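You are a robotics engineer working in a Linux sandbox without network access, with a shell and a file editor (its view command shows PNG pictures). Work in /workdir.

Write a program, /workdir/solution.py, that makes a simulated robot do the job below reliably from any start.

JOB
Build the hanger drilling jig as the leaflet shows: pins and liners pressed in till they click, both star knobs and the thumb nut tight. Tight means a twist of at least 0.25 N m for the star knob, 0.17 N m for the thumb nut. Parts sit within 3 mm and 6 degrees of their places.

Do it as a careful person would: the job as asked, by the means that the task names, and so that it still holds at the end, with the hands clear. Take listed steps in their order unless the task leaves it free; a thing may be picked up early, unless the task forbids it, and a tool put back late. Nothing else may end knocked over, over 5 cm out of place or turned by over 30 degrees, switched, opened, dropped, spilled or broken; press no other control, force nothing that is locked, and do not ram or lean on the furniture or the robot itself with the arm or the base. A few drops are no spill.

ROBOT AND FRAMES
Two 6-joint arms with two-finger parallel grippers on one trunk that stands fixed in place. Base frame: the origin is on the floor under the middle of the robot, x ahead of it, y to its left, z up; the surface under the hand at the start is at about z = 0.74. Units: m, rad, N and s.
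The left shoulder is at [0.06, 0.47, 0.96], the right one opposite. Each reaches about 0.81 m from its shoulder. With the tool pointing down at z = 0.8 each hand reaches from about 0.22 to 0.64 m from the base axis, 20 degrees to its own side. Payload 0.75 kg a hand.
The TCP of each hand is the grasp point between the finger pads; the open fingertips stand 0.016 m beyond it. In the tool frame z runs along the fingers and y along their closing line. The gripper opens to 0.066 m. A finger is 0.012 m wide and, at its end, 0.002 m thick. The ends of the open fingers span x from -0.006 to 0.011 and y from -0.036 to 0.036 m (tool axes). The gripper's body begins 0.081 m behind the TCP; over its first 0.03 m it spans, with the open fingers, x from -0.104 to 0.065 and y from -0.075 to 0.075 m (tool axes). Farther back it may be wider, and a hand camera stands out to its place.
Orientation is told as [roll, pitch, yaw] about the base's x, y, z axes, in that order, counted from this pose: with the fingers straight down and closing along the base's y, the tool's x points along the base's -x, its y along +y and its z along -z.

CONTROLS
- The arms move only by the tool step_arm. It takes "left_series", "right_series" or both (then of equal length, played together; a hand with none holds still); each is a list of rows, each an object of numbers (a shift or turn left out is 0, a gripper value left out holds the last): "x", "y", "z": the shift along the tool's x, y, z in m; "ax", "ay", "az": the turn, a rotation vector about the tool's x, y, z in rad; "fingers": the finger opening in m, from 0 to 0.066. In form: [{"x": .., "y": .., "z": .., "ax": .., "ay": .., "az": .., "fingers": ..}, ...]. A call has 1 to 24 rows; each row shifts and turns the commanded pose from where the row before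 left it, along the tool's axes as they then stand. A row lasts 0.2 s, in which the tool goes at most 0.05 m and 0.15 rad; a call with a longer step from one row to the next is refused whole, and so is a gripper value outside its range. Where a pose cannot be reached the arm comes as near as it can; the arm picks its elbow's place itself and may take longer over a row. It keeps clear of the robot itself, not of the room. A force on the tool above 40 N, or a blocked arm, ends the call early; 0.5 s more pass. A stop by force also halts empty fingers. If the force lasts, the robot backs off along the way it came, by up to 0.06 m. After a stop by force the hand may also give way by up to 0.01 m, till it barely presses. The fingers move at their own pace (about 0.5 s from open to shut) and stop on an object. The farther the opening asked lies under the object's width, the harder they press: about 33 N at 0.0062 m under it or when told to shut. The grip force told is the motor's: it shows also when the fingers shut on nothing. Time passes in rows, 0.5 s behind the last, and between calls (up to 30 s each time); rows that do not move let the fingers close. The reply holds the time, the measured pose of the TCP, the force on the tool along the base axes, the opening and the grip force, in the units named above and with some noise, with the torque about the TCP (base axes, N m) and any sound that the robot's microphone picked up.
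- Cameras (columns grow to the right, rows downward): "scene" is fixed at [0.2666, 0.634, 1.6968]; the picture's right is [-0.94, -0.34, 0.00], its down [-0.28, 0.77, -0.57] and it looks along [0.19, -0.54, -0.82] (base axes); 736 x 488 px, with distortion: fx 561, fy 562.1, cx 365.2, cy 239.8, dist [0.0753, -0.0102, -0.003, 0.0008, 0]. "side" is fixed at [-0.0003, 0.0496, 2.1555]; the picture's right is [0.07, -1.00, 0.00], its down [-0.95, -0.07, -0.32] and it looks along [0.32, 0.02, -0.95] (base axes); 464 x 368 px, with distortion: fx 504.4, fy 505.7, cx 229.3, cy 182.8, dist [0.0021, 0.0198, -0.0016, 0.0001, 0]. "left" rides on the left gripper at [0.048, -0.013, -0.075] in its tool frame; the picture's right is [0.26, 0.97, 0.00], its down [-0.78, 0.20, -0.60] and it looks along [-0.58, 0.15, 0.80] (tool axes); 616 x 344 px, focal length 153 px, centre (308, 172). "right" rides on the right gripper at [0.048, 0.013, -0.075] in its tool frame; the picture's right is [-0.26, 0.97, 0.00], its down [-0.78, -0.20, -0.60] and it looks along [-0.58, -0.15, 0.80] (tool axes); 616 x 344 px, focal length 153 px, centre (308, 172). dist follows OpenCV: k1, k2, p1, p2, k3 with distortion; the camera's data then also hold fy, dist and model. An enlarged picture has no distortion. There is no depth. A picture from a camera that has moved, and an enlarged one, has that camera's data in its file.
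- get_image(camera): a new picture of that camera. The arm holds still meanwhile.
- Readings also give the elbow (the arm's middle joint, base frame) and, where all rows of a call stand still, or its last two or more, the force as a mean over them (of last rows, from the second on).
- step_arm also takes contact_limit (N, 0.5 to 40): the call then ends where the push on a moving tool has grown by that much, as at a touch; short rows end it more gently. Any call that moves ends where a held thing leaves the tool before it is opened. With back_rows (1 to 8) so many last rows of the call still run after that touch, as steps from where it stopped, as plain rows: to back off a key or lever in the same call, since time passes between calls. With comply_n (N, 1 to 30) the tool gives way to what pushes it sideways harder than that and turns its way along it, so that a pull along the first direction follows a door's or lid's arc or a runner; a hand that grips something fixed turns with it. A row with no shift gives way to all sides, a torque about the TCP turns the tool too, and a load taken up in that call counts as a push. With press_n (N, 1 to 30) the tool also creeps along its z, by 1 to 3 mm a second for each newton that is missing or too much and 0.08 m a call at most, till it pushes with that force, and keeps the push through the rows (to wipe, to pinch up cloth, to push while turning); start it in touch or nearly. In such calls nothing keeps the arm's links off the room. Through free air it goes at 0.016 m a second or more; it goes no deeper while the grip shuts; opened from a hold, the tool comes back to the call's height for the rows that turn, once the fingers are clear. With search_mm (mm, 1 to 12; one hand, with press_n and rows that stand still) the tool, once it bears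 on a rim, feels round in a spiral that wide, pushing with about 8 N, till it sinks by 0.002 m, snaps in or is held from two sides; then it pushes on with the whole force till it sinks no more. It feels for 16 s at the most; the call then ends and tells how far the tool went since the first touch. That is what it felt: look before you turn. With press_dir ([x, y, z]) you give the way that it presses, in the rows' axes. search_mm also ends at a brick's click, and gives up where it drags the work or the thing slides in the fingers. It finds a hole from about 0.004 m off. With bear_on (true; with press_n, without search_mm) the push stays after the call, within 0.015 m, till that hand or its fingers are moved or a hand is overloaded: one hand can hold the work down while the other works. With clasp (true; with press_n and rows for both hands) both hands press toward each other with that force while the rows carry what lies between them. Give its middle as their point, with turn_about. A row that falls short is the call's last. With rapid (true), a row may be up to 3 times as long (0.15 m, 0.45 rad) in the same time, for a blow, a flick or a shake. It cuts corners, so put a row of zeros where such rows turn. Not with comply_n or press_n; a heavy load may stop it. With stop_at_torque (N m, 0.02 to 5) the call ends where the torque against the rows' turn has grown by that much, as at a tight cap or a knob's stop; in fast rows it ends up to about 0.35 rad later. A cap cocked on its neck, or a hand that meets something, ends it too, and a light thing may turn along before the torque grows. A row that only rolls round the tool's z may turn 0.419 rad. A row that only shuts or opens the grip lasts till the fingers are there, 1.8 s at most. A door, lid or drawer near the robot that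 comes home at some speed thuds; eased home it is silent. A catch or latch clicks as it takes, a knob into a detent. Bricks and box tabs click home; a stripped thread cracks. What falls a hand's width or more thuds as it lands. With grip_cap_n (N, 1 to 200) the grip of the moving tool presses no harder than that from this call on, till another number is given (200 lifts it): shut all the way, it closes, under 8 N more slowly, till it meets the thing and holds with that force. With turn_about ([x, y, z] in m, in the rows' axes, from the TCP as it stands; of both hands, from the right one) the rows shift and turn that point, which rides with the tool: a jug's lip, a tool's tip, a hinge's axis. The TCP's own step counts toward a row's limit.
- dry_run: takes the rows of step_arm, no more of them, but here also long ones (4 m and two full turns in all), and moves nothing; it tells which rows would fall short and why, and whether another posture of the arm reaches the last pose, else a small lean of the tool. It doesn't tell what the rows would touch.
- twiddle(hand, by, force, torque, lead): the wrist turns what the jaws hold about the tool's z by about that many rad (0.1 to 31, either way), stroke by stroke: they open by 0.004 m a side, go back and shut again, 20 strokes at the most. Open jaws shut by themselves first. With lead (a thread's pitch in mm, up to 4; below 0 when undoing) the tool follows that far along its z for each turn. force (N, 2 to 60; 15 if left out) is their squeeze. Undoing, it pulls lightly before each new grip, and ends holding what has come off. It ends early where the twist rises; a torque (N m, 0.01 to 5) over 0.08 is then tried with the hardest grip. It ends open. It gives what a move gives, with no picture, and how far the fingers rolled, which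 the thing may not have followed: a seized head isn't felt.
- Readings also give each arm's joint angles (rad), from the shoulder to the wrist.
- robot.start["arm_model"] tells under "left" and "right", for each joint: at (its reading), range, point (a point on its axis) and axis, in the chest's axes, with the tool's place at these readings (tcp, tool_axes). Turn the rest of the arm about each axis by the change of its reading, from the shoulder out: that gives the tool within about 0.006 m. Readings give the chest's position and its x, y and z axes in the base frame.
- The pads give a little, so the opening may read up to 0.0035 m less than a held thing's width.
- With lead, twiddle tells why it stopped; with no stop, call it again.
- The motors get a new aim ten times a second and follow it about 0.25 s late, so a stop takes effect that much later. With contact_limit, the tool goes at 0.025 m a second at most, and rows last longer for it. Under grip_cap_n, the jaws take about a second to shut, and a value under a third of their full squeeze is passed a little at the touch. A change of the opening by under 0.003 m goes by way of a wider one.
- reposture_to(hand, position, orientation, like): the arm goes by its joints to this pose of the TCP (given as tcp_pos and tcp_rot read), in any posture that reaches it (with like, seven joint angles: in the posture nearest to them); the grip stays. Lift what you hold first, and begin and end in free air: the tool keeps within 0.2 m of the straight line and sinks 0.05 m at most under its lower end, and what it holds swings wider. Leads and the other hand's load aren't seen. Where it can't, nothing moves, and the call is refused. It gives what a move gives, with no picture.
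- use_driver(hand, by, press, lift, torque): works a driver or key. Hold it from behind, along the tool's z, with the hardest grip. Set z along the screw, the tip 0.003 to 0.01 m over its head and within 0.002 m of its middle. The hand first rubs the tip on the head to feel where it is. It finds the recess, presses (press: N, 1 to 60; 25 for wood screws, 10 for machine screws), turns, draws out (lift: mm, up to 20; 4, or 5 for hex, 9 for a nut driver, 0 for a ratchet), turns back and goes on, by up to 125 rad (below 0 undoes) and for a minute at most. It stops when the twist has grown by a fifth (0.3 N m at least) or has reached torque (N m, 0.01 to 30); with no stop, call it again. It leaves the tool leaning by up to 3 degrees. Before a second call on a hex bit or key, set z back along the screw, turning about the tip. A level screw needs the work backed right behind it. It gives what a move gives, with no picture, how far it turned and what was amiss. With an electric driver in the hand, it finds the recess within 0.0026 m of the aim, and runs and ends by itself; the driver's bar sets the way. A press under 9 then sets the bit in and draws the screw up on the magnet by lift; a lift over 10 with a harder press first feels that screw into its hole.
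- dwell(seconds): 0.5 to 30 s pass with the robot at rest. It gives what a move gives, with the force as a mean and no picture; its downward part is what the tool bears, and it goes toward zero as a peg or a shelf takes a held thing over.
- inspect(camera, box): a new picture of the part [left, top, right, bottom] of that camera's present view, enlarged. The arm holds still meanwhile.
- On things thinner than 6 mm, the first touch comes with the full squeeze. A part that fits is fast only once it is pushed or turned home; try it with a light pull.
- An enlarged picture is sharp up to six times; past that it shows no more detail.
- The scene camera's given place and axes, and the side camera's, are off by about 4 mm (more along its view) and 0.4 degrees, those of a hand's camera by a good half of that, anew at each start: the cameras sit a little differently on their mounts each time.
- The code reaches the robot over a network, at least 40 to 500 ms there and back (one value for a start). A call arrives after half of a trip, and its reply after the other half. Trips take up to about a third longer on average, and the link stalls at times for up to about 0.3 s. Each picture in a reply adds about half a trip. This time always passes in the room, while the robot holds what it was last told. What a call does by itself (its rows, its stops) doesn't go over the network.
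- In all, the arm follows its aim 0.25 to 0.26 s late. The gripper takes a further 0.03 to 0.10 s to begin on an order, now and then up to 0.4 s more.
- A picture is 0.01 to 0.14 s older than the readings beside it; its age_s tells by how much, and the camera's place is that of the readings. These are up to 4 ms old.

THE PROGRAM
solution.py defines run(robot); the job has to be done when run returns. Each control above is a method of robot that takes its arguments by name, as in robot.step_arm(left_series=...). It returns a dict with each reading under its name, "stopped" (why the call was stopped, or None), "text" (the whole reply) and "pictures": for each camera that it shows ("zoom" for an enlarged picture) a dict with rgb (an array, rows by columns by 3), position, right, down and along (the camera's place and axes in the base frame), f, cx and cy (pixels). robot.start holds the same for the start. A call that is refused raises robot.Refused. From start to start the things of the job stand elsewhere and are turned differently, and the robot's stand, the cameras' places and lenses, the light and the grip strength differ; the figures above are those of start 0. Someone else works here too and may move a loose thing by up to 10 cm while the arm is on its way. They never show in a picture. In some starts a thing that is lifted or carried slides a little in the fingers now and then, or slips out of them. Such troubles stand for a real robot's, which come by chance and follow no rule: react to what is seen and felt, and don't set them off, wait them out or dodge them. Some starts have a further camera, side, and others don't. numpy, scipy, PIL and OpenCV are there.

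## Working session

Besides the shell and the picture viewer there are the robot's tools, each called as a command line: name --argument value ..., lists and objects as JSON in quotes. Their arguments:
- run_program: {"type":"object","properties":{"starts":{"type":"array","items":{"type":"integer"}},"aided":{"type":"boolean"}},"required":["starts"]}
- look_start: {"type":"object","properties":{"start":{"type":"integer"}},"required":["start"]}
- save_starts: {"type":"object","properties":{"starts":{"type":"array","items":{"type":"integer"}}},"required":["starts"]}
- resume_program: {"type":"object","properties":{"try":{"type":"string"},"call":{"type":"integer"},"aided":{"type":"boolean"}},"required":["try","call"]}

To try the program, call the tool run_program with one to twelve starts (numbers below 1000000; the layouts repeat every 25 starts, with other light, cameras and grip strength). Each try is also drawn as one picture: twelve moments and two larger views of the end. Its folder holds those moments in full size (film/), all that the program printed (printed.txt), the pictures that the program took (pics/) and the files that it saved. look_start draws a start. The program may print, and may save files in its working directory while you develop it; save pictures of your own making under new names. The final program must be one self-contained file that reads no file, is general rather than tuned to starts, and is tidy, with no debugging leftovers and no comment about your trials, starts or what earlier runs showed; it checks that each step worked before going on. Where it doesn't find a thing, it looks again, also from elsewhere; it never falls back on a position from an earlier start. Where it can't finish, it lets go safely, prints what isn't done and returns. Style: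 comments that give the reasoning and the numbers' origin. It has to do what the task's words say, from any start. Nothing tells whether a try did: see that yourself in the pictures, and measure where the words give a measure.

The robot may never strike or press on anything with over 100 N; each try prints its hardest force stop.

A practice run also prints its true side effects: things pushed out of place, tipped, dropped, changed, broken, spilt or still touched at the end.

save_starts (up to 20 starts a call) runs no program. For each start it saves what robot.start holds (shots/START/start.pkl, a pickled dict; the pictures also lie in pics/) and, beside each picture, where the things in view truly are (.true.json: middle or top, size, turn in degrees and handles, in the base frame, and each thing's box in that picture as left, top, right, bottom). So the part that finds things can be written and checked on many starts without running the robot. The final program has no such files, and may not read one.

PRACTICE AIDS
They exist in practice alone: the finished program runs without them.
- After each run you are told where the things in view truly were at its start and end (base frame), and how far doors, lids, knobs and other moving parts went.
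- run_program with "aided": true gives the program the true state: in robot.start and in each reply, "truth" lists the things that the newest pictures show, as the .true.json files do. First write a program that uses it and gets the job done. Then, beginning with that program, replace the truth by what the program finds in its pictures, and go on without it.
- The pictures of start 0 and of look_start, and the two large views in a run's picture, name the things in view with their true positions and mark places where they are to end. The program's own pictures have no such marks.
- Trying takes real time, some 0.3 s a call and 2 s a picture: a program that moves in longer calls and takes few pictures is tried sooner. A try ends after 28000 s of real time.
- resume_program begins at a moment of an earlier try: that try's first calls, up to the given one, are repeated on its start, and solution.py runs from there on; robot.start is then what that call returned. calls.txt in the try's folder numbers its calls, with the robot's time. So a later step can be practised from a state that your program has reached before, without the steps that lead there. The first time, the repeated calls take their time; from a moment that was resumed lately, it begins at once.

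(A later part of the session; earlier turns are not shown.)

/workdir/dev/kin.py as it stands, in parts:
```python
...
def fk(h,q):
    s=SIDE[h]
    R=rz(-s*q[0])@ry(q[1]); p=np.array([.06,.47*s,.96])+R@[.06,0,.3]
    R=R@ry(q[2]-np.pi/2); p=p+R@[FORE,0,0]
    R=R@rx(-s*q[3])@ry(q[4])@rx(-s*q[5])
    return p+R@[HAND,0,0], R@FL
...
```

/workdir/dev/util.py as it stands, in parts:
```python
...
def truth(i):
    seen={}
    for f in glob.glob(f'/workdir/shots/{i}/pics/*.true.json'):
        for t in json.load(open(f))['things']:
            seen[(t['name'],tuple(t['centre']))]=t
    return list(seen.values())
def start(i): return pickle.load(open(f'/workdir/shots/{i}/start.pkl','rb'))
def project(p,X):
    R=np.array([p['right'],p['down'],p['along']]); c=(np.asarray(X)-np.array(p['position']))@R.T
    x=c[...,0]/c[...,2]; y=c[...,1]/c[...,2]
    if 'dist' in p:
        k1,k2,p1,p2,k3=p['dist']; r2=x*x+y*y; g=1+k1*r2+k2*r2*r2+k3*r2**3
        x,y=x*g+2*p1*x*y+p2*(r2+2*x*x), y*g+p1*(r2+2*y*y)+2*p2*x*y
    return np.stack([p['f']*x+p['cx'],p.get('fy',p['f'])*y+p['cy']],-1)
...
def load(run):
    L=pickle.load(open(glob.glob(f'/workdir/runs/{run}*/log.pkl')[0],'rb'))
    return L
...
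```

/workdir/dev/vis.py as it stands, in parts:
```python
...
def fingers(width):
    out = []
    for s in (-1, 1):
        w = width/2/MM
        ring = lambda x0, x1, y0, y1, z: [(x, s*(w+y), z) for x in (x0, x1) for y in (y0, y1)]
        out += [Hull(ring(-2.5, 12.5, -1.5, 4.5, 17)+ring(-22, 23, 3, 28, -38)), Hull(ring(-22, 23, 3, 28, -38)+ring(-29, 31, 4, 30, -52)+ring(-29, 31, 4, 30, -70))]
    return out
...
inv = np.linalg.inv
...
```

View /workdir/pics/ov0.png

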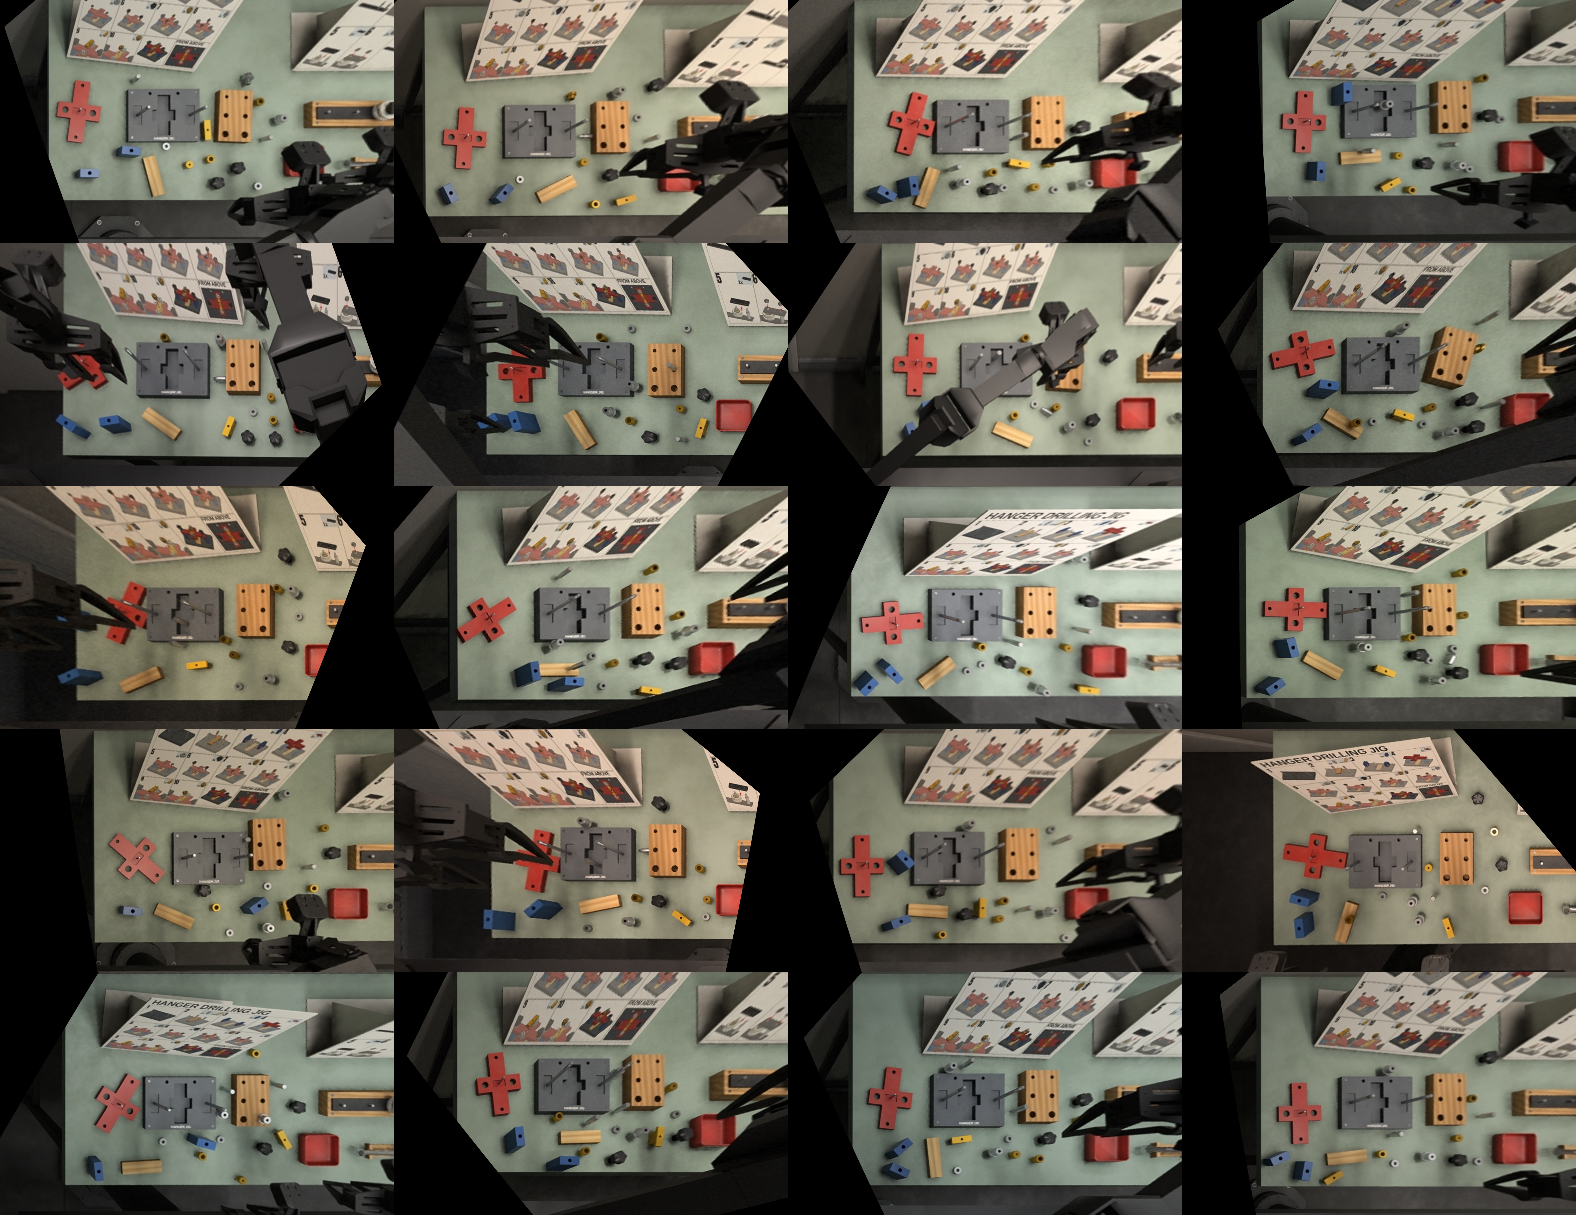

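```bash
cd /workdir; ls runs/011_start2 runs/010_start0; tail -25 runs/011_start2/solution.py; python3 -c "
import sys; sys.path.insert(0,'dev')
from util import *
for i in range(20):
    print(i,[(t['name'][-6:],t['centre'],t['tilt'],t['foot_top_z'][0]) for t in truth(i) if t['tilt']>2 or abs(t['foot_top_z'][0]-.74)>.0015])
s=start(0); print({k:v for k,v in s['pictures']['left'].items() if k!='rgb'})
"
```

```text
runs/010_start0:
calls.txt
film
film.png
log.pkl
pics
printed.txt
solution.py

runs/011_start2:
calls.txt
film
film.png
log.pkl
pics
printed.txt
solution.py
    d=dict(r or {}); d.update(z); keep(d,tag); return z['pictures']['zoom']
def run(robot):
    L = Arm(robot, 'left'); Rr = Arm(robot, 'right')
    rng=np.random.default_rng(2); out=[]
    rep(Rr,[0.2,-0.6,1.05], lean(0,0)); rep(L,[0.2,0.6,1.05], lean(0,0))
    def goq(A,q,tag,v=0.04):
        p,R=fk(A.h,q); A.go(p,R,v=v,quiet=True)
        out.append(dict(h=A.h,tag=tag,qc=q.copy(),qm=ik(A.h,*A.pose()),qr=q_of(A.r,A.h),F=A.r[A.h+'_contact_force'],t=A.r['time_s']))
    for A in (L,Rr):
        s=SIDE[A.h]
        for k in range(7):
            while True:
                p=np.array([rng.uniform(.28,.6),s*rng.uniform(-.05,.4),0.89]); R=lean(np.arctan2(p[1]-.47*s,p[0]-.06)+rng.uniform(-.7,.7),rng.uniform(0,.6))
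                q=ik(A.h,p,R)
                if q is not None and q[2]>0.6 and abs(q[3])<1.2 and q[4]>.4: break
            rep(A,p,R); out.append(dict(h=A.h,tag='rep',qc=q.copy(),qm=ik(A.h,*A.pose())))
            if k==0:
                q=q+[.03,-.05,.04,.03,.03,.03]; goq(A,q,'lead')
                for i in range(16): q=q+np.array([1,-1,1,1,1,1])*.002; goq(A,q,'fine')
            else:
                for i in range(6):
                    d=rng.choice([-1,1],6)*rng.uniform(.05,.08,6); d[1]=abs(d[1])*(-1)**(i+1); 
                    goq(A,q+d*[1,.6,1,1,1,1]-[0,.04,0,0,0,0],'big',0.02)
        rep(A,[0.2,0.6*s,1.05], lean(0,0))
    pickle.dump(out,open('log.pkl','wb'))
0 [('ushing', [0.685, -0.151, 0.756], 105, 0.732)]
1 [(' liner', [0.634, 0.064, 0.752], 90, 0.735), ('op pin', [0.505, 0.017, 0.748], 90, 0.738)]
2 []
3 [('ushing', [0.586, 0.016, 0.764], 0, 0.746), ('op pin', [0.441, 0.077, 0.772], 0, 0.752)]
4 [('op pin', [0.496, -0.082, 0.748], 90, 0.738)]
5 [('op pin', [0.518, -0.292, 0.772], 0, 0.752)]
6 [('ushing', [0.563, -0.17, 0.756], 105, 0.732), ('op pin', [0.555, -0.024, 0.766], 0, 0.746), ('op pin', [0.384, -0.196, 0.748], 90, 0.738)]
7 [(' liner', [0.331, 0.114, 0.762], 0, 0.752), (' liner', [0.569, -0.279, 0.752], 76, 0.733)]
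8 [('op pin', [0.491, 0.011, 0.766], 0, 0.746)]
9 [('op pin', [0.34, 0.083, 0.772], 0, 0.752)]
10 []
11 [('op pin', [0.374, -0.221, 0.748], 90, 0.737)]
12 [('op pin', [0.576, -0.154, 0.759], 32, 0.737)]
13 [('op pin', [0.534, -0.183, 0.748], 90, 0.737), ('op pin', [0.486, -0.031, 0.766], 0, 0.746)]
14 []
15 [(' liner', [0.341, 0.078, 0.762], 0, 0.752)]
16 [('ushing', [0.473, -0.189, 0.763], 0, 0.745)]
17 []
18 []
19 []
{'position': array([0.216 , 0.1114, 1.1704]), 'right': array([-0.255 ,  0.9667,  0.0218]), 'down': array([0.784 , 0.1935, 0.5899]), 'along': array([ 0.566 ,  0.1675, -0.8071]), 'f': 153.4, 'cx': 308.0, 'cy': 172.0, 'age_s': 0.115}
```

```bash
cd /workdir; cat > /tmp/k.py <<'EOF'
exec(open('/workdir/dev/head.py').read())
L=load('011')
def jac(h,q):
    p,R=fk(h,q); J=[]
    for e in np.eye(6):
        p2,R2=fk(h,q+e*1e-6); J.append(np.r_[p2-p,Rot.from_matrix(R2@R.T).as_rotvec()]/1e-6)
    return np.array(J).T
L=[e for e in L if 'F' in e]
# force = A(q) e with unknown joint stiffness; e = qm-qc-centre
A=[];b=[]
for e in L:
    q=e['qm']; rw=.3*np.sin(q[1])+.06*np.cos(q[1])+.3*np.sin(q[1]+q[2])
    d=q-e['qc']-np.array([0,.041*rw,.011,-.001,.001,0])
    Ji=np.linalg.inv(jac(e['h'],q).T)[:3]
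    A.append(Ji*d); b.append(e['F'])
A=np.vstack(A); b=np.concatenate(b)
k=np.linalg.lstsq(A,b,rcond=None)[0]; print(k,np.std(b),np.std(b-A@k))
print(start(0)['text'][:1500])
EOF
python3 /tmp/k.py
```

```text
[ 33.15 120.6   72.8  -32.94 -73.78  14.41] 5.29667739664854 2.5059929449260148
time_s: 0.0
left_tcp_pos: [0.2625, 0.1242, 1.094]
left_tcp_rot: [0.018, 0.014, 0.0]
left_contact_force: [0.3, 2.0, -0.7]
left_ft_torque: [0.0, 0.0, -0.01]
left_width: 0.0661
left_grip_force: 0.1
left_joint angles: [1.04, 0.168, 0.0, 1.243, 0.003, 1.754, 1.038]
left_elbow: [0.1151, 0.376, 1.2462]
right_tcp_pos: [0.3232, -0.1417, 0.989]
right_tcp_rot: [-0.016, 0.014, 0.002]
right_contact_force: [0.3, -0.3, 0.3]
right_ft_torque: [0.0, -0.03, 0.0]
right_width: 0.0661
right_grip_force: 0.1
right_joint angles: [0.895, 0.239, 0.0, 1.496, 0.002, 1.429, 0.892]
right_elbow: [0.1408, -0.3691, 1.2369]
chest position: [-0.0001, -0.0002, 0.96]
chest axes: [[1.0, 0.0, 0.0], [0.0, 1.0, 0.0], [0.0, 0.0, 1.0]]
```

```bash
cd /workdir; mkdir -p src; cat > src/a_geom.py <<'EOF'
"""Builds the hanger drilling jig.

The arms read their own pose some millimetres and degrees wrong, so each first calibrates itself
against the jig's base with its hand camera. Every thing is a small solid model whose outline is
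fitted to the edges in a picture. That finds the parts, tells how a part sits in the fingers and
checks that it has come to its place. Poses are 4 x 4 matrices, in metres; sizes are given in mm.
"""
import itertools
import pickle, time  #DBG

import cv2
import numpy as np
from numpy.linalg import inv, norm
from scipy.optimize import least_squares
from scipy.spatial import ConvexHull
from scipy.spatial.transform import Rotation

MM = 1e-3
DEG = np.pi / 180
TABLE = 0.74
X, Y, Z = 0, 1, 2


# ---------------------------------------------------------------- poses

def pose(place=(0, 0, 0), axes=np.eye(3)):
    T = np.eye(4)
    T[:3, :3], T[:3, 3] = axes, place
    return T


def shift(x=0, y=0, z=0):
    return pose((x, y, z))


def turn(axis, angle):
    """The turn about a coordinate axis; an array of angles gives an array of poses."""
    T = np.zeros(np.shape(angle) + (4, 4)) + np.eye(4)
    i, j = (axis + 1) % 3, (axis + 2) % 3
    T[..., i, i] = T[..., j, j] = np.cos(angle)
    T[..., j, i] = np.sin(angle)
    T[..., i, j] = -np.sin(angle)
    return T


def apply(T, points):
    return points @ np.swapaxes(T[..., :3, :3], -1, -2) + (T[:3, 3] if T.ndim == 2 else T[..., None, :3, 3])


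def nudge(T, step):
    """T shifted by step[:3] and turned about its own origin by step[3:], along the outer axes."""
    return pose(T[:3, 3] + step[:3], cv2.Rodrigues(np.asarray(step[3:], float))[0] @ T[:3, :3])


def gap(A, B):
    """The step that nudges B to A."""
    return np.r_[A[:3, 3] - B[:3, 3], Rotation.from_matrix(A[:3, :3] @ B[:3, :3].T).as_rotvec()]


def spread(*mm_and_degrees):
    return np.array(mm_and_degrees) * [MM, MM, MM, DEG, DEG, DEG]


def wrap(angle, period=2 * np.pi):
    return (angle + period / 2) % period - period / 2


def grid(*axes):
    return np.stack(np.meshgrid(*axes, indexing='ij'), -1)


DOWN = turn(Y, np.pi)


def leaning(yaw, lean):
    """The tool's axes with level jaws and the fingers leaning from straight down towards yaw."""
    return turn(Z, yaw) @ turn(Y, -lean) @ DOWN
EOF
cat > src/b_shapes.py <<'EOF'


# ---------------------------------------------------------------- solid models

class Box:
    def __init__(self, length, width, bottom, top, x=0, y=0):
        self.middle = np.array([x, y, (bottom + top) / 2]) * MM
        self.half = np.array([length, width, top - bottom]) * MM / 2

    def depth(self, points):
        """About how deep the points lie inside; negative outside."""
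        d = self.half - np.abs(points - self.middle)
        return np.minimum(np.minimum(d[..., 0], d[..., 1]), d[..., 2])

    def creases(self):
        """For each edge: points on it, its direction and two directions across it."""
        for k in range(3):
            along, a, b = np.roll(np.eye(3), -k, 0)
            n = int(self.half[k] / MM + 1.3)
            line = np.outer((np.arange(n) + 0.5) / n * 2 - 1, along)
            for i, j in itertools.product((-1, 1), repeat=2):
                yield np.broadcast_arrays(self.middle + (line + i * a + j * b) * self.half, along, a, b)

    def limbs(self, eye):
        return []


class Rod:
    """An upright cylinder with chamfers below and above; lobes make it a star of five."""

    def __init__(self, diameter, bottom, top, chamfers=(0, 0), x=0, y=0, lobes=0):
        r, (low, high) = diameter / 2, chamfers
        profile = [(r - low, bottom)] * (low > 0) + [(r, bottom + low), (r, top - high)]
        self.r, self.z = np.array(profile + [(r - high, top)] * (high > 0)).T * MM
        self.foot, self.lobes = np.array([x, y, 0]) * MM, lobes * MM

    def depth(self, points):
        x, y, z = np.moveaxis(points - self.foot, -1, 0)
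        r = np.interp(z, self.z, self.r)
        if self.lobes:
            r = r + self.lobes * np.cos(5 * np.arctan2(y, x))
        return np.minimum(r - np.hypot(x, y), np.minimum(z - self.z[0], self.z[-1] - z))

    def creases(self):
        n = 12 * int(self.r.max() / MM / 3 + 1.6)
        a = np.arange(n)[:, None] * 2 * np.pi / n
        out, round_ = np.c_[np.cos(a), np.sin(a), 0 * a], np.c_[-np.sin(a), np.cos(a), 0 * a]
        for r, z in zip(self.r, self.z):
            r = r + self.lobes * np.cos(5 * a)
            along = round_ * r - out * 5 * self.lobes * np.sin(5 * a)
            yield np.broadcast_arrays(self.foot + out * r + [0, 0, z], along, out, np.eye(3)[Z])

    def limbs(self, eye):
        """Points on the two upright lines where the wall turns away from the eye."""
        x, y, _ = eye - self.foot
        r = self.r.max()
        if self.lobes or np.hypot(x, y) <= r:
            return []
        low, high = self.z[self.r == r]
        n = int((high - low) / MM / 1.5 + 0.8)
        heights = np.outer(low + (high - low) * (np.arange(n) + 0.5) / n, [0, 0, 1])
        angles = np.arctan2(y, x) + np.arccos(r / np.hypot(x, y)) * np.array([-1, 1])
        return [self.foot + heights + [r * np.cos(a), r * np.sin(a), 0] for a in angles]


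class Shape:
    """Bodies, less cuts, plus posts that stand in the cuts."""

    def __init__(self, bodies, cuts=(), posts=()):
        self.bodies, self.cuts, self.posts = bodies, cuts, posts
        creases = [c for b in (*bodies, *cuts, *posts) for c in b.creases()]
        points, along, a, b = map(np.vstack, zip(*creases))
        # A crease is real where the solid fills neither none, half nor all of a ring round it.
        ring = (np.arange(8) + 0.5) * np.pi / 4
        inside = sum(self.depth(points + 0.3 * MM * (np.cos(t) * a + np.sin(t) * b)) > 0 for t in ring)
        self.points, self.along = points[inside % 4 > 0], along[inside % 4 > 0]
        self.low, self.high = self.points.min(0), self.points.max(0)
        self.all_points = points  #DBG

    def depth(self, points):
        d = np.max([b.depth(points) for b in self.bodies], 0)
        for b in self.cuts:
            d = np.minimum(d, -b.depth(points))
        for b in self.posts:
            d = np.maximum(d, b.depth(points))
        return d

    def edges(self, eye):
        points = np.vstack([self.points] + [p for b in (*self.bodies, *self.posts) for p in b.limbs(eye)])
        return points, np.vstack([self.along, np.tile([0, 0, 1], (len(points) - len(self.points), 1))])

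    def hides(self, points, eye):
        """Which points lie behind the shape; each ray is sampled within the bounding box."""
        rays = eye - points + 1e-9
        a, b = (self.low - points) / rays, (self.high - points) / rays
        near, far = np.minimum(a, b).max(1).clip(0), np.maximum(a, b).min(1).clip(None, 1)
        hidden = far > near
        if hidden.any():
            t = near[hidden, None] + (far - near)[hidden, None] * np.linspace(0.1, 1, 24) ** 2
            samples = points[hidden, None] + t[..., None] * rays[hidden, None]
            hidden[hidden] = (self.depth(samples) > 0.12 * MM).any(1)
        return hidden


class Group:
    """Shapes with their poses, taken as one rigid thing."""

    def __init__(self, members):
        self.members = members

    def edges(self, eye):
        found = [(s.edges(apply(inv(T), eye)), T) for s, T in self.members]
        return (np.vstack([apply(T, points) for (points, _), T in found]),
                np.vstack([along @ T[:3, :3].T for (_, along), T in found]))

    def hides(self, points, eye):
        hidden = np.zeros(len(points), bool)
        for shape, T in self.members:
            back = inv(T)
            hidden[~hidden] = shape.hides(apply(back, points[~hidden]), apply(back, eye))
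        return hidden


class Convex:
    def __init__(self, corners):
        self.planes = ConvexHull(corners).equations

    def hides(self, points, eye):
        a = points @ self.planes[:, :3].T + self.planes[:, 3]
        b = self.planes[:, :3] @ eye + self.planes[:, 3]
        t = a / (a - b + 1e-12)
        return np.where(b < a, t, 0).max(1).clip(0) < np.where(b > a, t, 1).min(1).clip(None, 1)


def finger_shapes(opening):
    """The fingers in the tool's frame, a little too large, as what blocks the hand camera's view."""
    sections = [(-2.5, 12.5, -1.5, 4.5, 17), (-22, 23, 3, 28, -38), (-29, 31, 4, 30, -52), (-29, 31, 4, 30, -70)]
    shapes = []
    for side in (-1, 1):
        rings = [np.array([(x, side * (opening / 2 / MM + y), z) for x in (x0, x1) for y in (y0, y1)]) * MM
                 for x0, x1, y0, y1, z in sections]
        shapes += [(Convex(np.vstack(piece)), np.eye(4)) for piece in (rings[:2], rings[1:])]
    return Group(shapes)
EOF
cat > src/c_parts.py <<'EOF'


# ---------------------------------------------------------------- the kit, as measured in close-up pictures

BOTH = (-1, 1)
BASE = Shape([Box(170, 230, 0, 18)] + [Rod(9, 17, 18.6, x=i * 73, y=j * 103) for i in BOTH for j in BOTH],
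             [Box(131.5, 41.5, 6, 18), Box(34, 74, 6, 18)] + [Box(61.5, 27.5, 15, 18, y=j * 85) for j in BOTH]
             + [Rod(11, 3, 18, x=70, y=j * 45) for j in BOTH],
             [Rod(10, 10, 92.5, (0, 1), y=j * 85) for j in BOTH])
EOF
cat > src/d_vision.py <<'EOF'


# ---------------------------------------------------------------- fitting outlines to pictures

class View:
    """A picture without distortion, its camera's pose and the things that block its sight."""

    def __init__(self, picture):
        self.rgb, self.f = picture['rgb'], picture['f']
        self.centre = np.array([picture['cx'], picture['cy']]) - 0.5
        self.size = np.array(self.rgb.shape[1::-1])
        u, _, v = np.linalg.svd(np.transpose([picture[k] for k in ('right', 'down', 'along')]))
        self.T = pose(picture['position'], u @ v)
        self.blockers = []  # (shape, pose in the camera's frame)
        # In logarithms, an edge has the same strength in any light.
        self.log = cv2.GaussianBlur(np.log(self.rgb.astype(np.float32) + 25), (0, 0), 0.8)
        self.maps = {}

    def pixel(self, points):
        c = (points - self.T[:3, 3]) @ self.T[:3, :3]
        return self.f * c[..., :2] / np.maximum(c[..., 2:], 1e-3) + self.centre

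    def sees(self, points, others=()):
        uv = self.pixel(points)
        seen = ((uv > 2) & (uv < self.size - 3)).all(-1)
        front = Group([(shape, self.T @ T) for shape, T in self.blockers] + list(others))
        seen[seen] = ~front.hides(points[seen], self.T[:3, 3])
        return seen

    def outline(self, shape, T, others=()):
        """The shape's visible edge points, with their pixels and the normals there."""
        points, along = shape.edges(apply(inv(T), self.T[:3, 3]))
        points, along = apply(T, points), along @ T[:3, :3].T
        seen = self.sees(points, [(shape, T), *others])
        points, along = points[seen], along[seen]
        uv = self.pixel(points)
        t = self.pixel(points + 1e-4 * along / norm(along, axis=1, keepdims=True)) - uv
        return points, uv, t[:, ::-1] * [-1, 1] / (norm(t, axis=1, keepdims=True) + 1e-9)

    def slopes(self, points, normals, origin):
        """How far each edge point's pixel moves along its normal as the thing is nudged."""
        c = (points - self.T[:3, 3]) @ self.T[:3, :3]
        d = np.c_[normals, -(normals * c[:, :2]).sum(1) / c[:, 2]] * self.f / c[:, 2:] @ self.T[:3, :3].T
        return np.c_[d, np.cross(points - origin, d)]

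    def edges_across(self, uv, normals, reach):
        """The strength (0 to 1) and offset of the edges met along each normal."""
        steps = np.arange(-reach - 2, reach + 3)
        line = 0
        for aside in (-1.5, 0, 1.5):
            at = (uv + aside * normals[:, ::-1] * [1, -1])[:, None] + steps[:, None] * normals[:, None]
            line = line + cv2.remap(self.log, at.astype(np.float32), None, cv2.INTER_LINEAR,
                                    borderMode=cv2.BORDER_REPLICATE) / 3
        change = (line[:, 2:] - line[:, :-2]) / 2
        grey = change.mean(-1)
        # Changes of colour count double: shadows make none.
        g = np.sqrt(grey ** 2 + 4 * ((change - grey[..., None]) ** 2).sum(-1))
        a, b, c = g[:, :-2], g[:, 1:-1], g[:, 2:]
        peak = (b > a) & (b >= c)
        offset = steps[2:-2] + np.where(peak, (a - c) / (2 * (a - 2 * b + c) - 1e-9), 0)
        return peak * b ** 2 / (b ** 2 + FAINT ** 2), offset

    def edge_maps(self, cell):
        """Edge strength in eight directions, pooled over cells of that many pixels."""
        if cell not in self.maps:
            mix = np.float32([[1 / 3, 1 / 3, 1 / 3], [1.41, -1.41, 0], [0.82, 0.82, -1.63]])
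            gx, gy = (cv2.Sobel(self.log, -1, *order, scale=1 / 8) @ mix.T for order in ((1, 0), (0, 1)))
            u, v = (gx * gx - gy * gy).sum(-1), 2 * (gx * gy).sum(-1)
            strength, double_angle = np.hypot(u, v), np.arctan2(v, u)
            strength /= strength + FAINT ** 2
            maps = []
            for k in range(8):
                e = cv2.blur(strength * np.maximum(np.cos(double_angle - k * np.pi / 4), 0) ** 2, (2, 2))
                e = cv2.dilate(e, np.ones((cell | 1, cell | 1), np.uint8))[cell // 2::cell, cell // 2::cell]
                maps.append(np.pad(cv2.GaussianBlur(e, (0, 0), 0.6), 1))
            self.maps[cell] = np.array(maps)
        return self.maps[cell]

    def agreement(self, uv, normals, cell):
        """The pooled edge strength at these pixels; nothing outside the picture."""
        maps = self.edge_maps(cell)
        u, v = np.moveaxis(np.clip(uv / cell + 1, 0, np.array(maps.shape[:0:-1]) - 1).astype(int), -1, 0)
        return maps[np.rint(np.arctan2(normals[:, 1], normals[:, 0]) / np.pi * 8).astype(int) % 8, v, u]


FAINT = 0.025  # an edge of this slope, in log brightness a pixel, counts half: about twice the grain


class Fit:
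    """Draws a shape's outline onto the edges in the views, starting at T.

    sigma tells how far it may lie from prior (or T), along the given axes. score is the share of
    the outline that ends on an edge, and weight the inverse covariance of the pose.
    """

    def __init__(self, views, shape, T, sigma, others=(), reaches=(12, 6, 4), prior=None, axes=np.eye(3)):
        prior = T if prior is None else prior
        frame = np.kron(np.eye(2), axes)
        belief = frame @ np.diag(sigma ** -2) @ frame.T
        self.T, self.score, self.weight, self.count = T, 0, belief, 0
        for reach in reaches:
            seen = [(view, *view.outline(shape, self.T, others)) for view in views]
            seen = [(view.slopes(points, normals, self.T[:3, 3]), *view.edges_across(uv, normals, reach))
                    for view, points, uv, normals in seen if len(points) >= 12]
            if not seen:
                return
            slopes, strength, offset = map(np.vstack, zip(*seen))
            step, strayed = np.zeros(6), gap(self.T, prior)
            # Each point is drawn to all edges near it at first, and in the end only to the nearest.
            for blur in np.geomspace(reach / 2, max(reach / 10, 0.8), 8):
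                miss = offset - (slopes @ step)[:, None]
                pull = strength * np.exp(-miss ** 2 / (2 * blur ** 2))
                total = pull.sum(1)
                # Neighbouring points share their errors, so four count as one.
                weighted = slopes.T * (total / (total + 0.3) / blur ** 2 / 4)
                self.weight = weighted @ slopes + belief
                force = weighted @ ((pull * miss).sum(1) / (total + 1e-9)) - belief @ (step + strayed)
                step = step + np.linalg.solve(self.weight, force)
            self.T = nudge(self.T, step)
        miss = offset - (slopes @ step)[:, None]
        self.score, self.count = (strength * np.exp(-miss ** 2 / (2 * 1.2 ** 2))).max(1).mean(), len(miss)


def sweep(views, shape, T, shifts, coarse, others=()):
    """How well the outline agrees with the edges for each shift of T, to within coarse metres."""
    total, count = np.zeros(len(shifts)), 0
    for view in views:
        points, _, normals = view.outline(shape, T, others)
        if len(points) >= 12:
            cell = int(np.clip(coarse * view.f / norm(points.mean(0) - view.T[:3, 3]), 2, 8))
            every = len(points) // 150 + 1
            points, normals = points[::every], normals[::every]
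            total += view.agreement(view.pixel(points + shifts[:, None]), normals, cell).sum(1)
            count += len(points)
    return total / max(count, 1)


def peaks(scores, shifts, apart, most):
    """The indices of the best scores whose shifts lie apart."""
    scores, found = scores.copy(), []
    while len(found) < most and scores.max() > 0:
        found.append(scores.argmax())
        scores[norm(shifts - shifts[found[-1]], axis=1) < apart] = 0
    return found


def level_shifts(reach, step):
    steps = np.arange(-reach, reach + step / 2, step)
    return grid(steps, steps, [0]).reshape(-1, 3)


def locate(views, shape, T, sigma, reach, step, yaws=(0,), others=(), most=3):
    """The best fit among those that start within reach of T on the level, at one of the yaws."""
    shifts, starts = level_shifts(reach, step), []
    for yaw in yaws:
        turned = nudge(T, [0, 0, 0, 0, 0, yaw])
        scores = sweep(views, shape, turned, shifts, step, others)
        starts += [(scores[k], shift(*shifts[k]) @ turned) for k in peaks(scores, shifts, 2.5 * step, most)]
    starts = [start for _, start in sorted(starts, key=lambda s: -s[0])[:most]] or [T]
    wide = int(np.clip(2 * step * views[0].f / norm(T[:3, 3] - views[0].T[:3, 3]), 6, 24))
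    return max((Fit(views, shape, start, sigma, others, (wide, wide // 2 + 2, 4)) for start in starts),
               key=lambda fit: fit.score)
EOF
cat > dev/build.py <<'EOF'
import sys,glob,re
def text(extra=(),debug=True,upto='z'):
    s=''.join(open(f).read() for f in sorted(glob.glob('/workdir/src/[a-y]_*.py')) if f.split('/')[-1][0]<=upto)
    s+=''.join('\n'+open(f).read() for f in extra)
    if not debug:
        s=re.sub(r'(?ms)^[ ]*#DBG\{\n.*?^[ ]*#DBG\}\n','',s)
        s=''.join(l for l in s.splitlines(True) if '#DBG' not in l)
    return s
if __name__=='__main__':
    a=sys.argv[1:]
    s=text([x for x in a if x!='final'],'final' not in a)
    compile(s,'solution.py','exec'); open('/workdir/solution.py','w').write(s); print(len(s.splitlines()),'lines')
EOF
cat > dev/h.py <<'EOF'
import sys; sys.path.insert(0,'/workdir/dev')
from util import truth,start,load,pic,sheet,ortho
import build,glob,os,json
exec(compile(build.text(),'SRC','exec'))
np.set_printoptions(precision=2,suppress=True,linewidth=200)
def draw(view,shape,T,others=(),img=None,col=(255,0,255),k=1):
    img=cv2.resize(view.rgb,None,fx=k,fy=k,interpolation=cv2.INTER_CUBIC) if img is None else img
    for u,v in (view.outline(shape,T,others)[1]+.5)*k-.5:
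        img[int(round(v)),int(round(u))]=col
        if k>1: img[int(round(v))+1,int(round(u))]=col; img[int(round(v)),int(round(u))+1]=col
    return img
def mmdeg(g): return np.r_[g[:3]/MM,g[3:]/DEG]
EOF
python3 - <<'EOF'
exec(open('/workdir/dev/h.py').read())
for i in range(0,20,3):
    s=start(i); print(s['chest position'],s['arm_model']['left']['point'][1],s['arm_model']['right']['point'][1],s['pictures']['scene']['position'],s['pictures']['scene']['f'],s['pictures']['scene']['rgb'].shape,s['pictures']['left']['f'],s['pictures']['left']['rgb'].shape,s['left_tcp_pos'],s['right_tcp_pos'])
print(len(BASE.points))
EOF
```

```text
[-0.0001, -0.0002, 0.96] [0.06, 0.47, 0.0] [0.06, -0.47, 0.0] [0.27 0.63 1.7 ] 561.0 (488, 736, 3) 153.4 (344, 616, 3) [0.2625, 0.1242, 1.094] [0.3232, -0.1417, 0.989]
[0.0, -0.0, 0.9602] [0.06, 0.47, 0.0] [0.06, -0.47, 0.0] [0.4  0.72 1.46] 565.0 (488, 736, 3) 153.4 (344, 616, 3) [0.3409, 0.0906, 0.9873] [0.3577, -0.2732, 1.0274]
[0.0001, 0.0001, 0.9601] [0.06, 0.47, 0.0] [0.06, -0.47, 0.0] [-0.14  0.56  1.94] 656.4 (488, 736, 3) 153.4 (344, 616, 3) [0.3524, 0.0238, 1.0071] [0.384, -0.3133, 1.0304]
[-0.0, 0.0001, 0.9601] [0.06, 0.47, 0.0] [0.06, -0.47, 0.0] [-0.06  1.12  1.57] 656.4 (488, 736, 3) 153.4 (344, 616, 3) [0.301, 0.1869, 1.1187] [0.2773, -0.079, 1.0669]
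[0.0, -0.0001, 0.9598] [0.06, 0.47, 0.0] [0.06, -0.47, 0.0] [0.41 0.48 1.69] 504.8 (488, 736, 3) 153.4 (344, 616, 3) [0.2884, 0.0162, 1.0529] [0.3277, -0.261, 1.1195]
[0.0001, 0.0, 0.9598] [0.06, 0.47, 0.0] [0.06, -0.47, 0.0] [ 0.78 -0.43  1.68] 473.2 (488, 736, 3) 153.4 (344, 616, 3) [0.3514, 0.0302, 1.0232] [0.3593, -0.2991, 1.0723]
[-0.0001, 0.0, 0.9601] [0.06, 0.47, 0.0] [0.06, -0.47, 0.0] [0.17 0.77 1.5 ] 630.1 (488, 736, 3) 153.4 (344, 616, 3) [0.3121, 0.1679, 1.0891] [0.2606, -0.1238, 1.0843]
2152
```

```bash
cd /workdir; cat > src/e_arm.py <<'EOF'


# ---------------------------------------------------------------- the arms

# Link lengths and joint limits from robot.start['arm_model']; its third joint is a dummy.
ELBOW, FOREARM, HAND = (0.05955, 0, 0.3), 0.3, 0.1997
UPPER_ARM, STRAIGHT = norm(ELBOW), np.arctan2(ELBOW[0], ELBOW[2])
LIMITS = np.array([[-3.05, -1.81, STRAIGHT, -3.05, -1.83, -3.05], [3.05, 1.22, 3.10, 3.05, 2.19, 3.05]])
FULL_OPENING = 0.066


def shoulder(side):
    return shift(0.06, 0.47 * side, 0.96)


def forward(side, q):
    """The tool's pose at joint angles q; side is 1 for the left arm and -1 for the right."""
    q = np.moveaxis(q, -1, 0)
    return (shoulder(side) @ turn(Z, -side * q[0]) @ turn(Y, q[1]) @ shift(*ELBOW)
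            @ turn(Y, q[2] - np.pi / 2) @ shift(FOREARM) @ turn(X, -side * q[3]) @ turn(Y, q[4])
            @ turn(X, -side * q[5]) @ shift(HAND) @ turn(Y, np.pi / 2))


def backward(side, T, like=np.zeros(6)):
    """Joint angles for T, with the forearm's roll nearest to like. Beyond reach the elbow is straight."""
    x, y, z = np.moveaxis(T[..., :3, 3] - HAND * T[..., :3, 2] - shoulder(side)[:3, 3], -1, 0)
    bend = np.arccos(np.clip((x * x + y * y + z * z - UPPER_ARM ** 2 - FOREARM ** 2) / (2 * UPPER_ARM * FOREARM), -1, 1))
    swing = np.arctan2(y, x)
    raised = np.arctan2(np.hypot(x, y), z) - np.arctan2(FOREARM * np.sin(bend), UPPER_ARM + FOREARM * np.cos(bend))
    M = turn(Y, np.pi / 2 - raised - bend) @ turn(Z, -swing) @ T @ turn(Y, -np.pi / 2)
    roll, pitch = -side * np.arctan2(M[..., 1, 0], -M[..., 2, 0]), np.arccos(M[..., 0, 0].clip(-1, 1))
    twist = -side * np.arctan2(M[..., 0, 1], M[..., 0, 2])
    flip = np.abs(wrap(roll - like[..., 3])) > np.pi / 2
    return np.stack([-side * swing, raised - STRAIGHT, bend + STRAIGHT, wrap(roll + np.pi * flip),
                     np.where(flip, -pitch, pitch), wrap(twist + np.pi * flip)], -1)


def lever(q):
    """How far out from the shoulder the wrist is."""
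    return UPPER_ARM * np.sin(q[..., 1] + STRAIGHT) + FOREARM * np.sin(q[..., 1] + q[..., 2])


class Slipped(Exception):
    """The held part has left the fingers."""


class Arm:
    # What the readings leave out, and about how large it is: each joint's zero (6), the shoulder's
    # pose relative to the jig (6), the camera's seat on the hand (6) and the links' bending (3).
    DOUBT = np.r_[[0.05] * 6, spread(8, 8, 4, 0.3, 0.3, 1), spread(2.5, 2.5, 2.5, 0.25, 0.25, 0.25), [0.01] * 3]

    def __init__(self, robot, name):
        self.robot, self.name, self.side = robot, name, 1 if name == 'left' else -1
        self.errors, self.sightings, self.bias = np.zeros(len(self.DOUBT)), [], np.eye(4)
        self.heard = ''
        self.read(robot.start)
        self.command = forward(self.side, self.q)
        self.wide = View(robot.start['pictures'][name])
        self.seat = inv(self.command) @ self.wide.T

    def read(self, reply):
        own = {key[len(self.name) + 1:]: value for key, value in reply.items() if key.startswith(self.name)}
        T = pose(own['tcp_pos'], Rotation.from_euler('xyz', own['tcp_rot']).as_matrix()) @ DOWN
        self.q = backward(self.side, T, np.delete(own['joint angles'], 2))
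        self.opening, self.stopped, self.text = own['width'], reply['stopped'], reply['text']
        self.force, self.torque = np.array(own['contact_force']), np.array(own['ft_torque'])
        self.reply = reply  #DBG
        CLOCK[0] = reply['time_s']  #DBG

    # -- the calibrated model

    def bending(self, q, errors):
        """Each joint's error: its zero, and a part that grows with the weight on it."""
        load = np.stack([lever(q) - 0.45, np.sin(q[..., 1] + q[..., 2]) - 0.8,
                         np.sin(q[..., 1] + q[..., 2] + q[..., 4]) - 0.4], -1)
        return errors[:6] + load * errors[18:] @ np.eye(6)[[1, 2, 4]]

    def stand(self, errors):
        return nudge(shoulder(self.side), errors[6:12]) @ inv(shoulder(self.side))

    def model(self, q, errors):
        return self.stand(errors) @ forward(self.side, q + self.bending(q, errors))

    def joints(self, T, like=np.zeros(6)):
        """The angles that the arm reads when the tool truly is at T."""
        q = backward(self.side, inv(self.bias @ self.stand(self.errors)) @ T, like)
        return q - self.bending(q - self.errors[:6], self.errors)

    def hand_at(self, q):
        return self.bias @ self.model(q, self.errors)

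    @property
    def hand(self):
        return self.hand_at(self.q)

    @property
    def mount(self):
        return nudge(self.seat, self.errors[12:18])

    def calibrate(self, view, known, fit):
        """Adds a sighting of a thing whose pose is known, and refits the model to all sightings."""
        # However sharp the picture, the model itself is good to 0.3 mm and 0.1 degrees only.
        doubt = inv(fit.weight) + np.diag(spread(0.3, 0.3, 0.3, 0.1, 0.1, 0.1) ** 2)
        self.sightings.append((view.q, inv(view.T) @ fit.T, known, inv(np.linalg.cholesky(doubt))))
        q, seen, true, whiten = map(np.array, zip(*self.sightings))

        def misfit(scaled):
            errors = scaled * self.DOUBT
            T = self.model(q, errors) @ nudge(self.seat, errors[12:18]) @ seen
            turned = Rotation.from_matrix((T @ inv(true))[:, :3, :3]).as_rotvec()
            return np.r_[(whiten @ np.c_[(T - true)[:, :3, 3], turned][..., None]).ravel(), scaled]

        result = least_squares(misfit, self.errors / self.DOUBT, loss='soft_l1', f_scale=3)
        self.errors, self.bias = result.x * self.DOUBT, np.eye(4)
        self.misfit = misfit(result.x)[:-len(self.DOUBT)].reshape(-1, 6)  #DBG

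    # -- the hand camera

    def look(self, point, radius):
        """An enlarged picture of what lies within radius of the point."""
        self.wide.T = self.hand @ self.mount
        uv = self.wide.pixel(point + radius * np.vstack([np.eye(3), -np.eye(3)]))
        view = enlarge(self.robot, self.name, self.wide.size, uv)
        view.q = backward(self.side, view.T @ inv(self.seat), self.q)
        view.T = self.hand_at(view.q) @ self.mount
        view.blockers = [(finger_shapes(self.opening), inv(self.mount))]
        return view

    # -- moving

    def aim(self, q, was):
        """The command that brings the joints from was to q.

        Measured in free air: each joint comes to rest sag below its command, and friction stops it
        a further band short of that.
        """
        sag = np.array([0, 0.041 * lever(q), 0.011, -0.001, 0.001, 0])
        band = np.array([0.0035, 0.0265 * lever(q) + 0.001, 0.010, 0.003, 0.003, 0.006])
        return q - sag + band * np.clip((q - was) / [0.0005, 0.001, 0.001, 0.002, 0.002, 0.004], -1, 1)

    def swing(self, q, extra=0):
        """Goes by the joints to q."""
        aim = self.aim(q, self.q) + extra
        was = self.q  #DBG
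        self.command = forward(self.side, aim)
        rpy = Rotation.from_matrix((self.command @ DOWN)[:3, :3]).as_euler('xyz')
        self.read(self.robot.reposture_to(hand=self.name, position=self.command[:3, 3].tolist(),
                                          orientation=rpy.tolist(), like=np.insert(aim, 2, 0).tolist()))
        note('swing', arm=self.name, was=was, want=q, aim=aim, got=self.q, force=self.force, torque=self.torque)  #DBG
        if self.stopped: say('swing stopped', self.stopped)  #DBG

    def rows(self, aims, opening=None):
        """Rows for step_arm through these commands, within its limits of 0.05 m and 0.15 rad a row."""
        rows = []
        for aim in aims:
            start, step = self.command, gap(forward(self.side, aim), self.command)
            n = int(max(norm(step[:3]) / 0.045, norm(step[3:]) / 0.145)) + 1
            for k in range(n):
                T = nudge(start, step * (k + 1) / n)
                row = dict(zip(('x', 'y', 'z', 'ax', 'ay', 'az'), gap(inv(self.command) @ T, np.eye(4)).tolist()))
                rows.append(row if opening is None else {**row, 'fingers': float(opening)})
                self.command = T
        return rows

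    def play(self, rows, **options):
        for k in range(0, len(rows), 24):
            self.read(self.robot.step_arm(**{self.name + '_series': rows[k:k + 24]}, **options))
            if self.stopped or self.text.count('\n') > 18: say('   >>', self.stopped, [l for l in self.text.splitlines() if not l.startswith(('left_', 'right_', 'chest', 'time_s'))])  #DBG
            if self.stopped:
                break

    def aims(self, poses, was):
        aims = []
        for T in poses:
            q = self.joints(T, was)
            aims.append(self.aim(q, was))
            was = q
        return aims

    def glide(self, T, pace=12 * MM, opening=None, **options):
        """Goes straight to T, by pace a row."""
        start, step = self.hand, gap(T, self.hand)
        n = int(max(norm(step[:3]) / pace, norm(step[3:]) / 0.12)) + 1
        poses = [nudge(start, step * (k + 1) / n) for k in range(n)]
        self.play(self.rows(self.aims(poses, self.q), opening), **options)

    def settle(self, T, within=0.5 * MM, tries=6):
        """Corrects the pose till the tool is that near to T sideways; height matters less."""
        q, extra, before = self.joints(T, self.q), 0, 0
        for _ in range(tries):
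            off = gap(T, self.hand)
            if norm(off[:2]) < within and abs(off[2]) < 2 * within and norm(off[3:]) < 20 * within:
                break
            # A joint that stays short on the same side needs more than the usual push.
            short = q - self.q
            extra, before = np.where(short * before > 0, extra + short, 0), short
            self.swing(q, extra)
        note('settle', tries=_, off=gap(T, self.hand))  #DBG

    def grip(self, opening, **options):
        self.play([{'fingers': float(opening)}], **options)


def enlarge(robot, camera, size, pixels):
    """The least enlargement, six times at most, of a camera's picture that holds these pixels."""
    low, high = pixels.min(0).clip(0, size), pixels.max(0).clip(0, size)
    span = size * max(((high - low) / size).max(), 1 / 6)
    corner = np.clip((low + high - span) / 2, 0, size - span)
    box = np.rint(np.r_[corner, corner + span]).astype(int).tolist()
    return View(robot.inspect(camera=camera, box=box)['pictures']['zoom'])
#DBG{

CLOCK, LOG, BEGAN = [0], [], time.time()
np.set_printoptions(precision=1, suppress=True, linewidth=200)
def say(*words): print('%6.1f' % CLOCK[0], *words)
def note(tag, **data): LOG.append(dict(tag=tag, t=CLOCK[0], **data))
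def mmdeg(g): return np.r_[g[:3] / MM, g[3:] / DEG]
def pack(view):
    return dict(jpg=cv2.imencode('.jpg', view.rgb, [cv2.IMWRITE_JPEG_QUALITY, 97, cv2.IMWRITE_JPEG_SAMPLING_FACTOR, cv2.IMWRITE_JPEG_SAMPLING_FACTOR_444])[1], T=view.T, f=view.f, centre=view.centre, q=getattr(view, 'q', None),
                blockers=[([(m.planes) for m, _ in s.members] if isinstance(s, Group) else None, T) for s, T in view.blockers])
def unpack(d):
    v = View(dict(rgb=cv2.imdecode(d['jpg'], 1), f=d['f'], cx=d['centre'][0] + .5, cy=d['centre'][1] + .5, position=d['T'][:3, 3], right=d['T'][:3, 0], down=d['T'][:3, 1], along=d['T'][:3, 2]))
    v.q = d['q']
    for planes, T in d['blockers']:
        if planes is None: continue
        members = []
        for p in planes:
            c = Convex.__new__(Convex); c.planes = p; members.append((c, np.eye(4)))
        v.blockers.append((Group(members), T))
    return v
def dump(): pickle.dump(LOG, open('log.pkl', 'wb')); say('real seconds', round(time.time() - BEGAN))
#DBG}
EOF
cat > /tmp/t1.py <<'EOF'
exec(open('/workdir/dev/h.py').read())
from util import project
for i in range(0,20,4):
    s=start(i)
    for n,sd in(('left',1),('right',-1)):
        q=np.delete(s['arm_model'][n]['at'],2); print(((forward(sd,q)[:3,3]-[0,0,.96])-s['arm_model'][n]['tcp'])*1e3, abs(backward(sd,forward(sd,q))-q).max()<1e-9,end=' ')
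    print()
# base from the scene picture (undistorted here by remap)
def undist(p):
    H,W=p['rgb'].shape[:2]; u,v=np.meshgrid(np.arange(W)+.5,np.arange(H)+.5)
    d=np.array(p['along'])+((u-p['cx'])/p['f'])[...,None]*np.array(p['right'])+((v-p['cy'])/p['f'])[...,None]*np.array(p['down'])
    uv=(project(p,d+p['position'])-.5).astype(np.float32)
    return dict(p,rgb=cv2.remap(p['rgb'],uv,None,cv2.INTER_CUBIC))
for i in range(20):
    v=View(undist(start(i)['pictures']['scene'])); t=time.time()
    f=locate([v],BASE,shift(.55,.05,TABLE),spread(20,20,1,.1,.1,3),.3,.005,[0])
    print(i,mmdeg(gap(f.T,np.eye(4))),'%.2f'%f.score,'%.1fs'%(time.time()-t))
EOF
python3 /tmp/t1.py
```

```text
[-0.1  -0.04  0.02] True [-0.05 -0.05  0.02] True 
[-0.11 -0.06 -0.01] True [-0.06  0.04  0.01] True 
[-0.01 -0.02  0.06] True [-0.07  0.02  0.03] True 
[-0.13 -0.01  0.09] True [-0.05 -0.03  0.04] True 
[-0.09  0.02  0.08] True [-0.07 -0.06  0.04] True 
0 [565.9  119.58 742.06  -0.09   0.07   0.13] 0.80 0.8s
1 [513.56 177.72 739.37   0.06   0.11   0.4 ] 0.79 0.5s
2 [527.12  58.44 741.68  -0.15  -0.03  -0.15] 0.75 0.4s
3 [579.92  13.14 741.92  -0.09   0.03   0.45] 0.72 0.6s
4 [525.59  73.7  740.28   0.07  -0.03  -0.47] 0.78 0.6s
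5 [529.35 -25.39 742.75   0.12  -0.07  -0.09] 0.74 0.6s
6 [527.46 -31.43 740.51   0.    -0.01   0.09] 0.60 0.6s
7 [537.12  10.79 744.59  -0.25  -0.23   0.05] 0.75 0.6s
8 [521.75  28.92 742.13   0.17  -0.06   0.12] 0.78 0.6s
9 [521.75  69.51 738.28   0.08   0.1    0.32] 0.75 0.5s
10 [526.08  72.75 738.37   0.14  -0.06  -0.01] 0.77 0.7s
11 [526.13  68.32 741.68   0.02   0.1    0.14] 0.77 0.5s
12 [522.38 -29.93 741.32   0.01  -0.     0.1 ] 0.79 0.5s
13 [535.48 -28.78 738.63  -0.06  -0.04  -0.25] 0.80 0.4s
14 [519.4  129.74 738.24   0.15   0.07   0.02] 0.77 0.7s
15 [519.5  -25.61 743.12   0.1    0.     0.07] 0.73 0.5s
16 [520.88  65.77 740.61   0.03  -0.07  -0.02] 0.80 0.5s
17 [568.06  70.22 739.18   0.05   0.01  -0.01] 0.77 0.6s
18 [522.45  66.51 739.81   0.1   -0.03  -0.04] 0.80 0.6s
19 [516.41  20.15 738.89   0.12   0.08  -0.16] 0.77 0.5s
```

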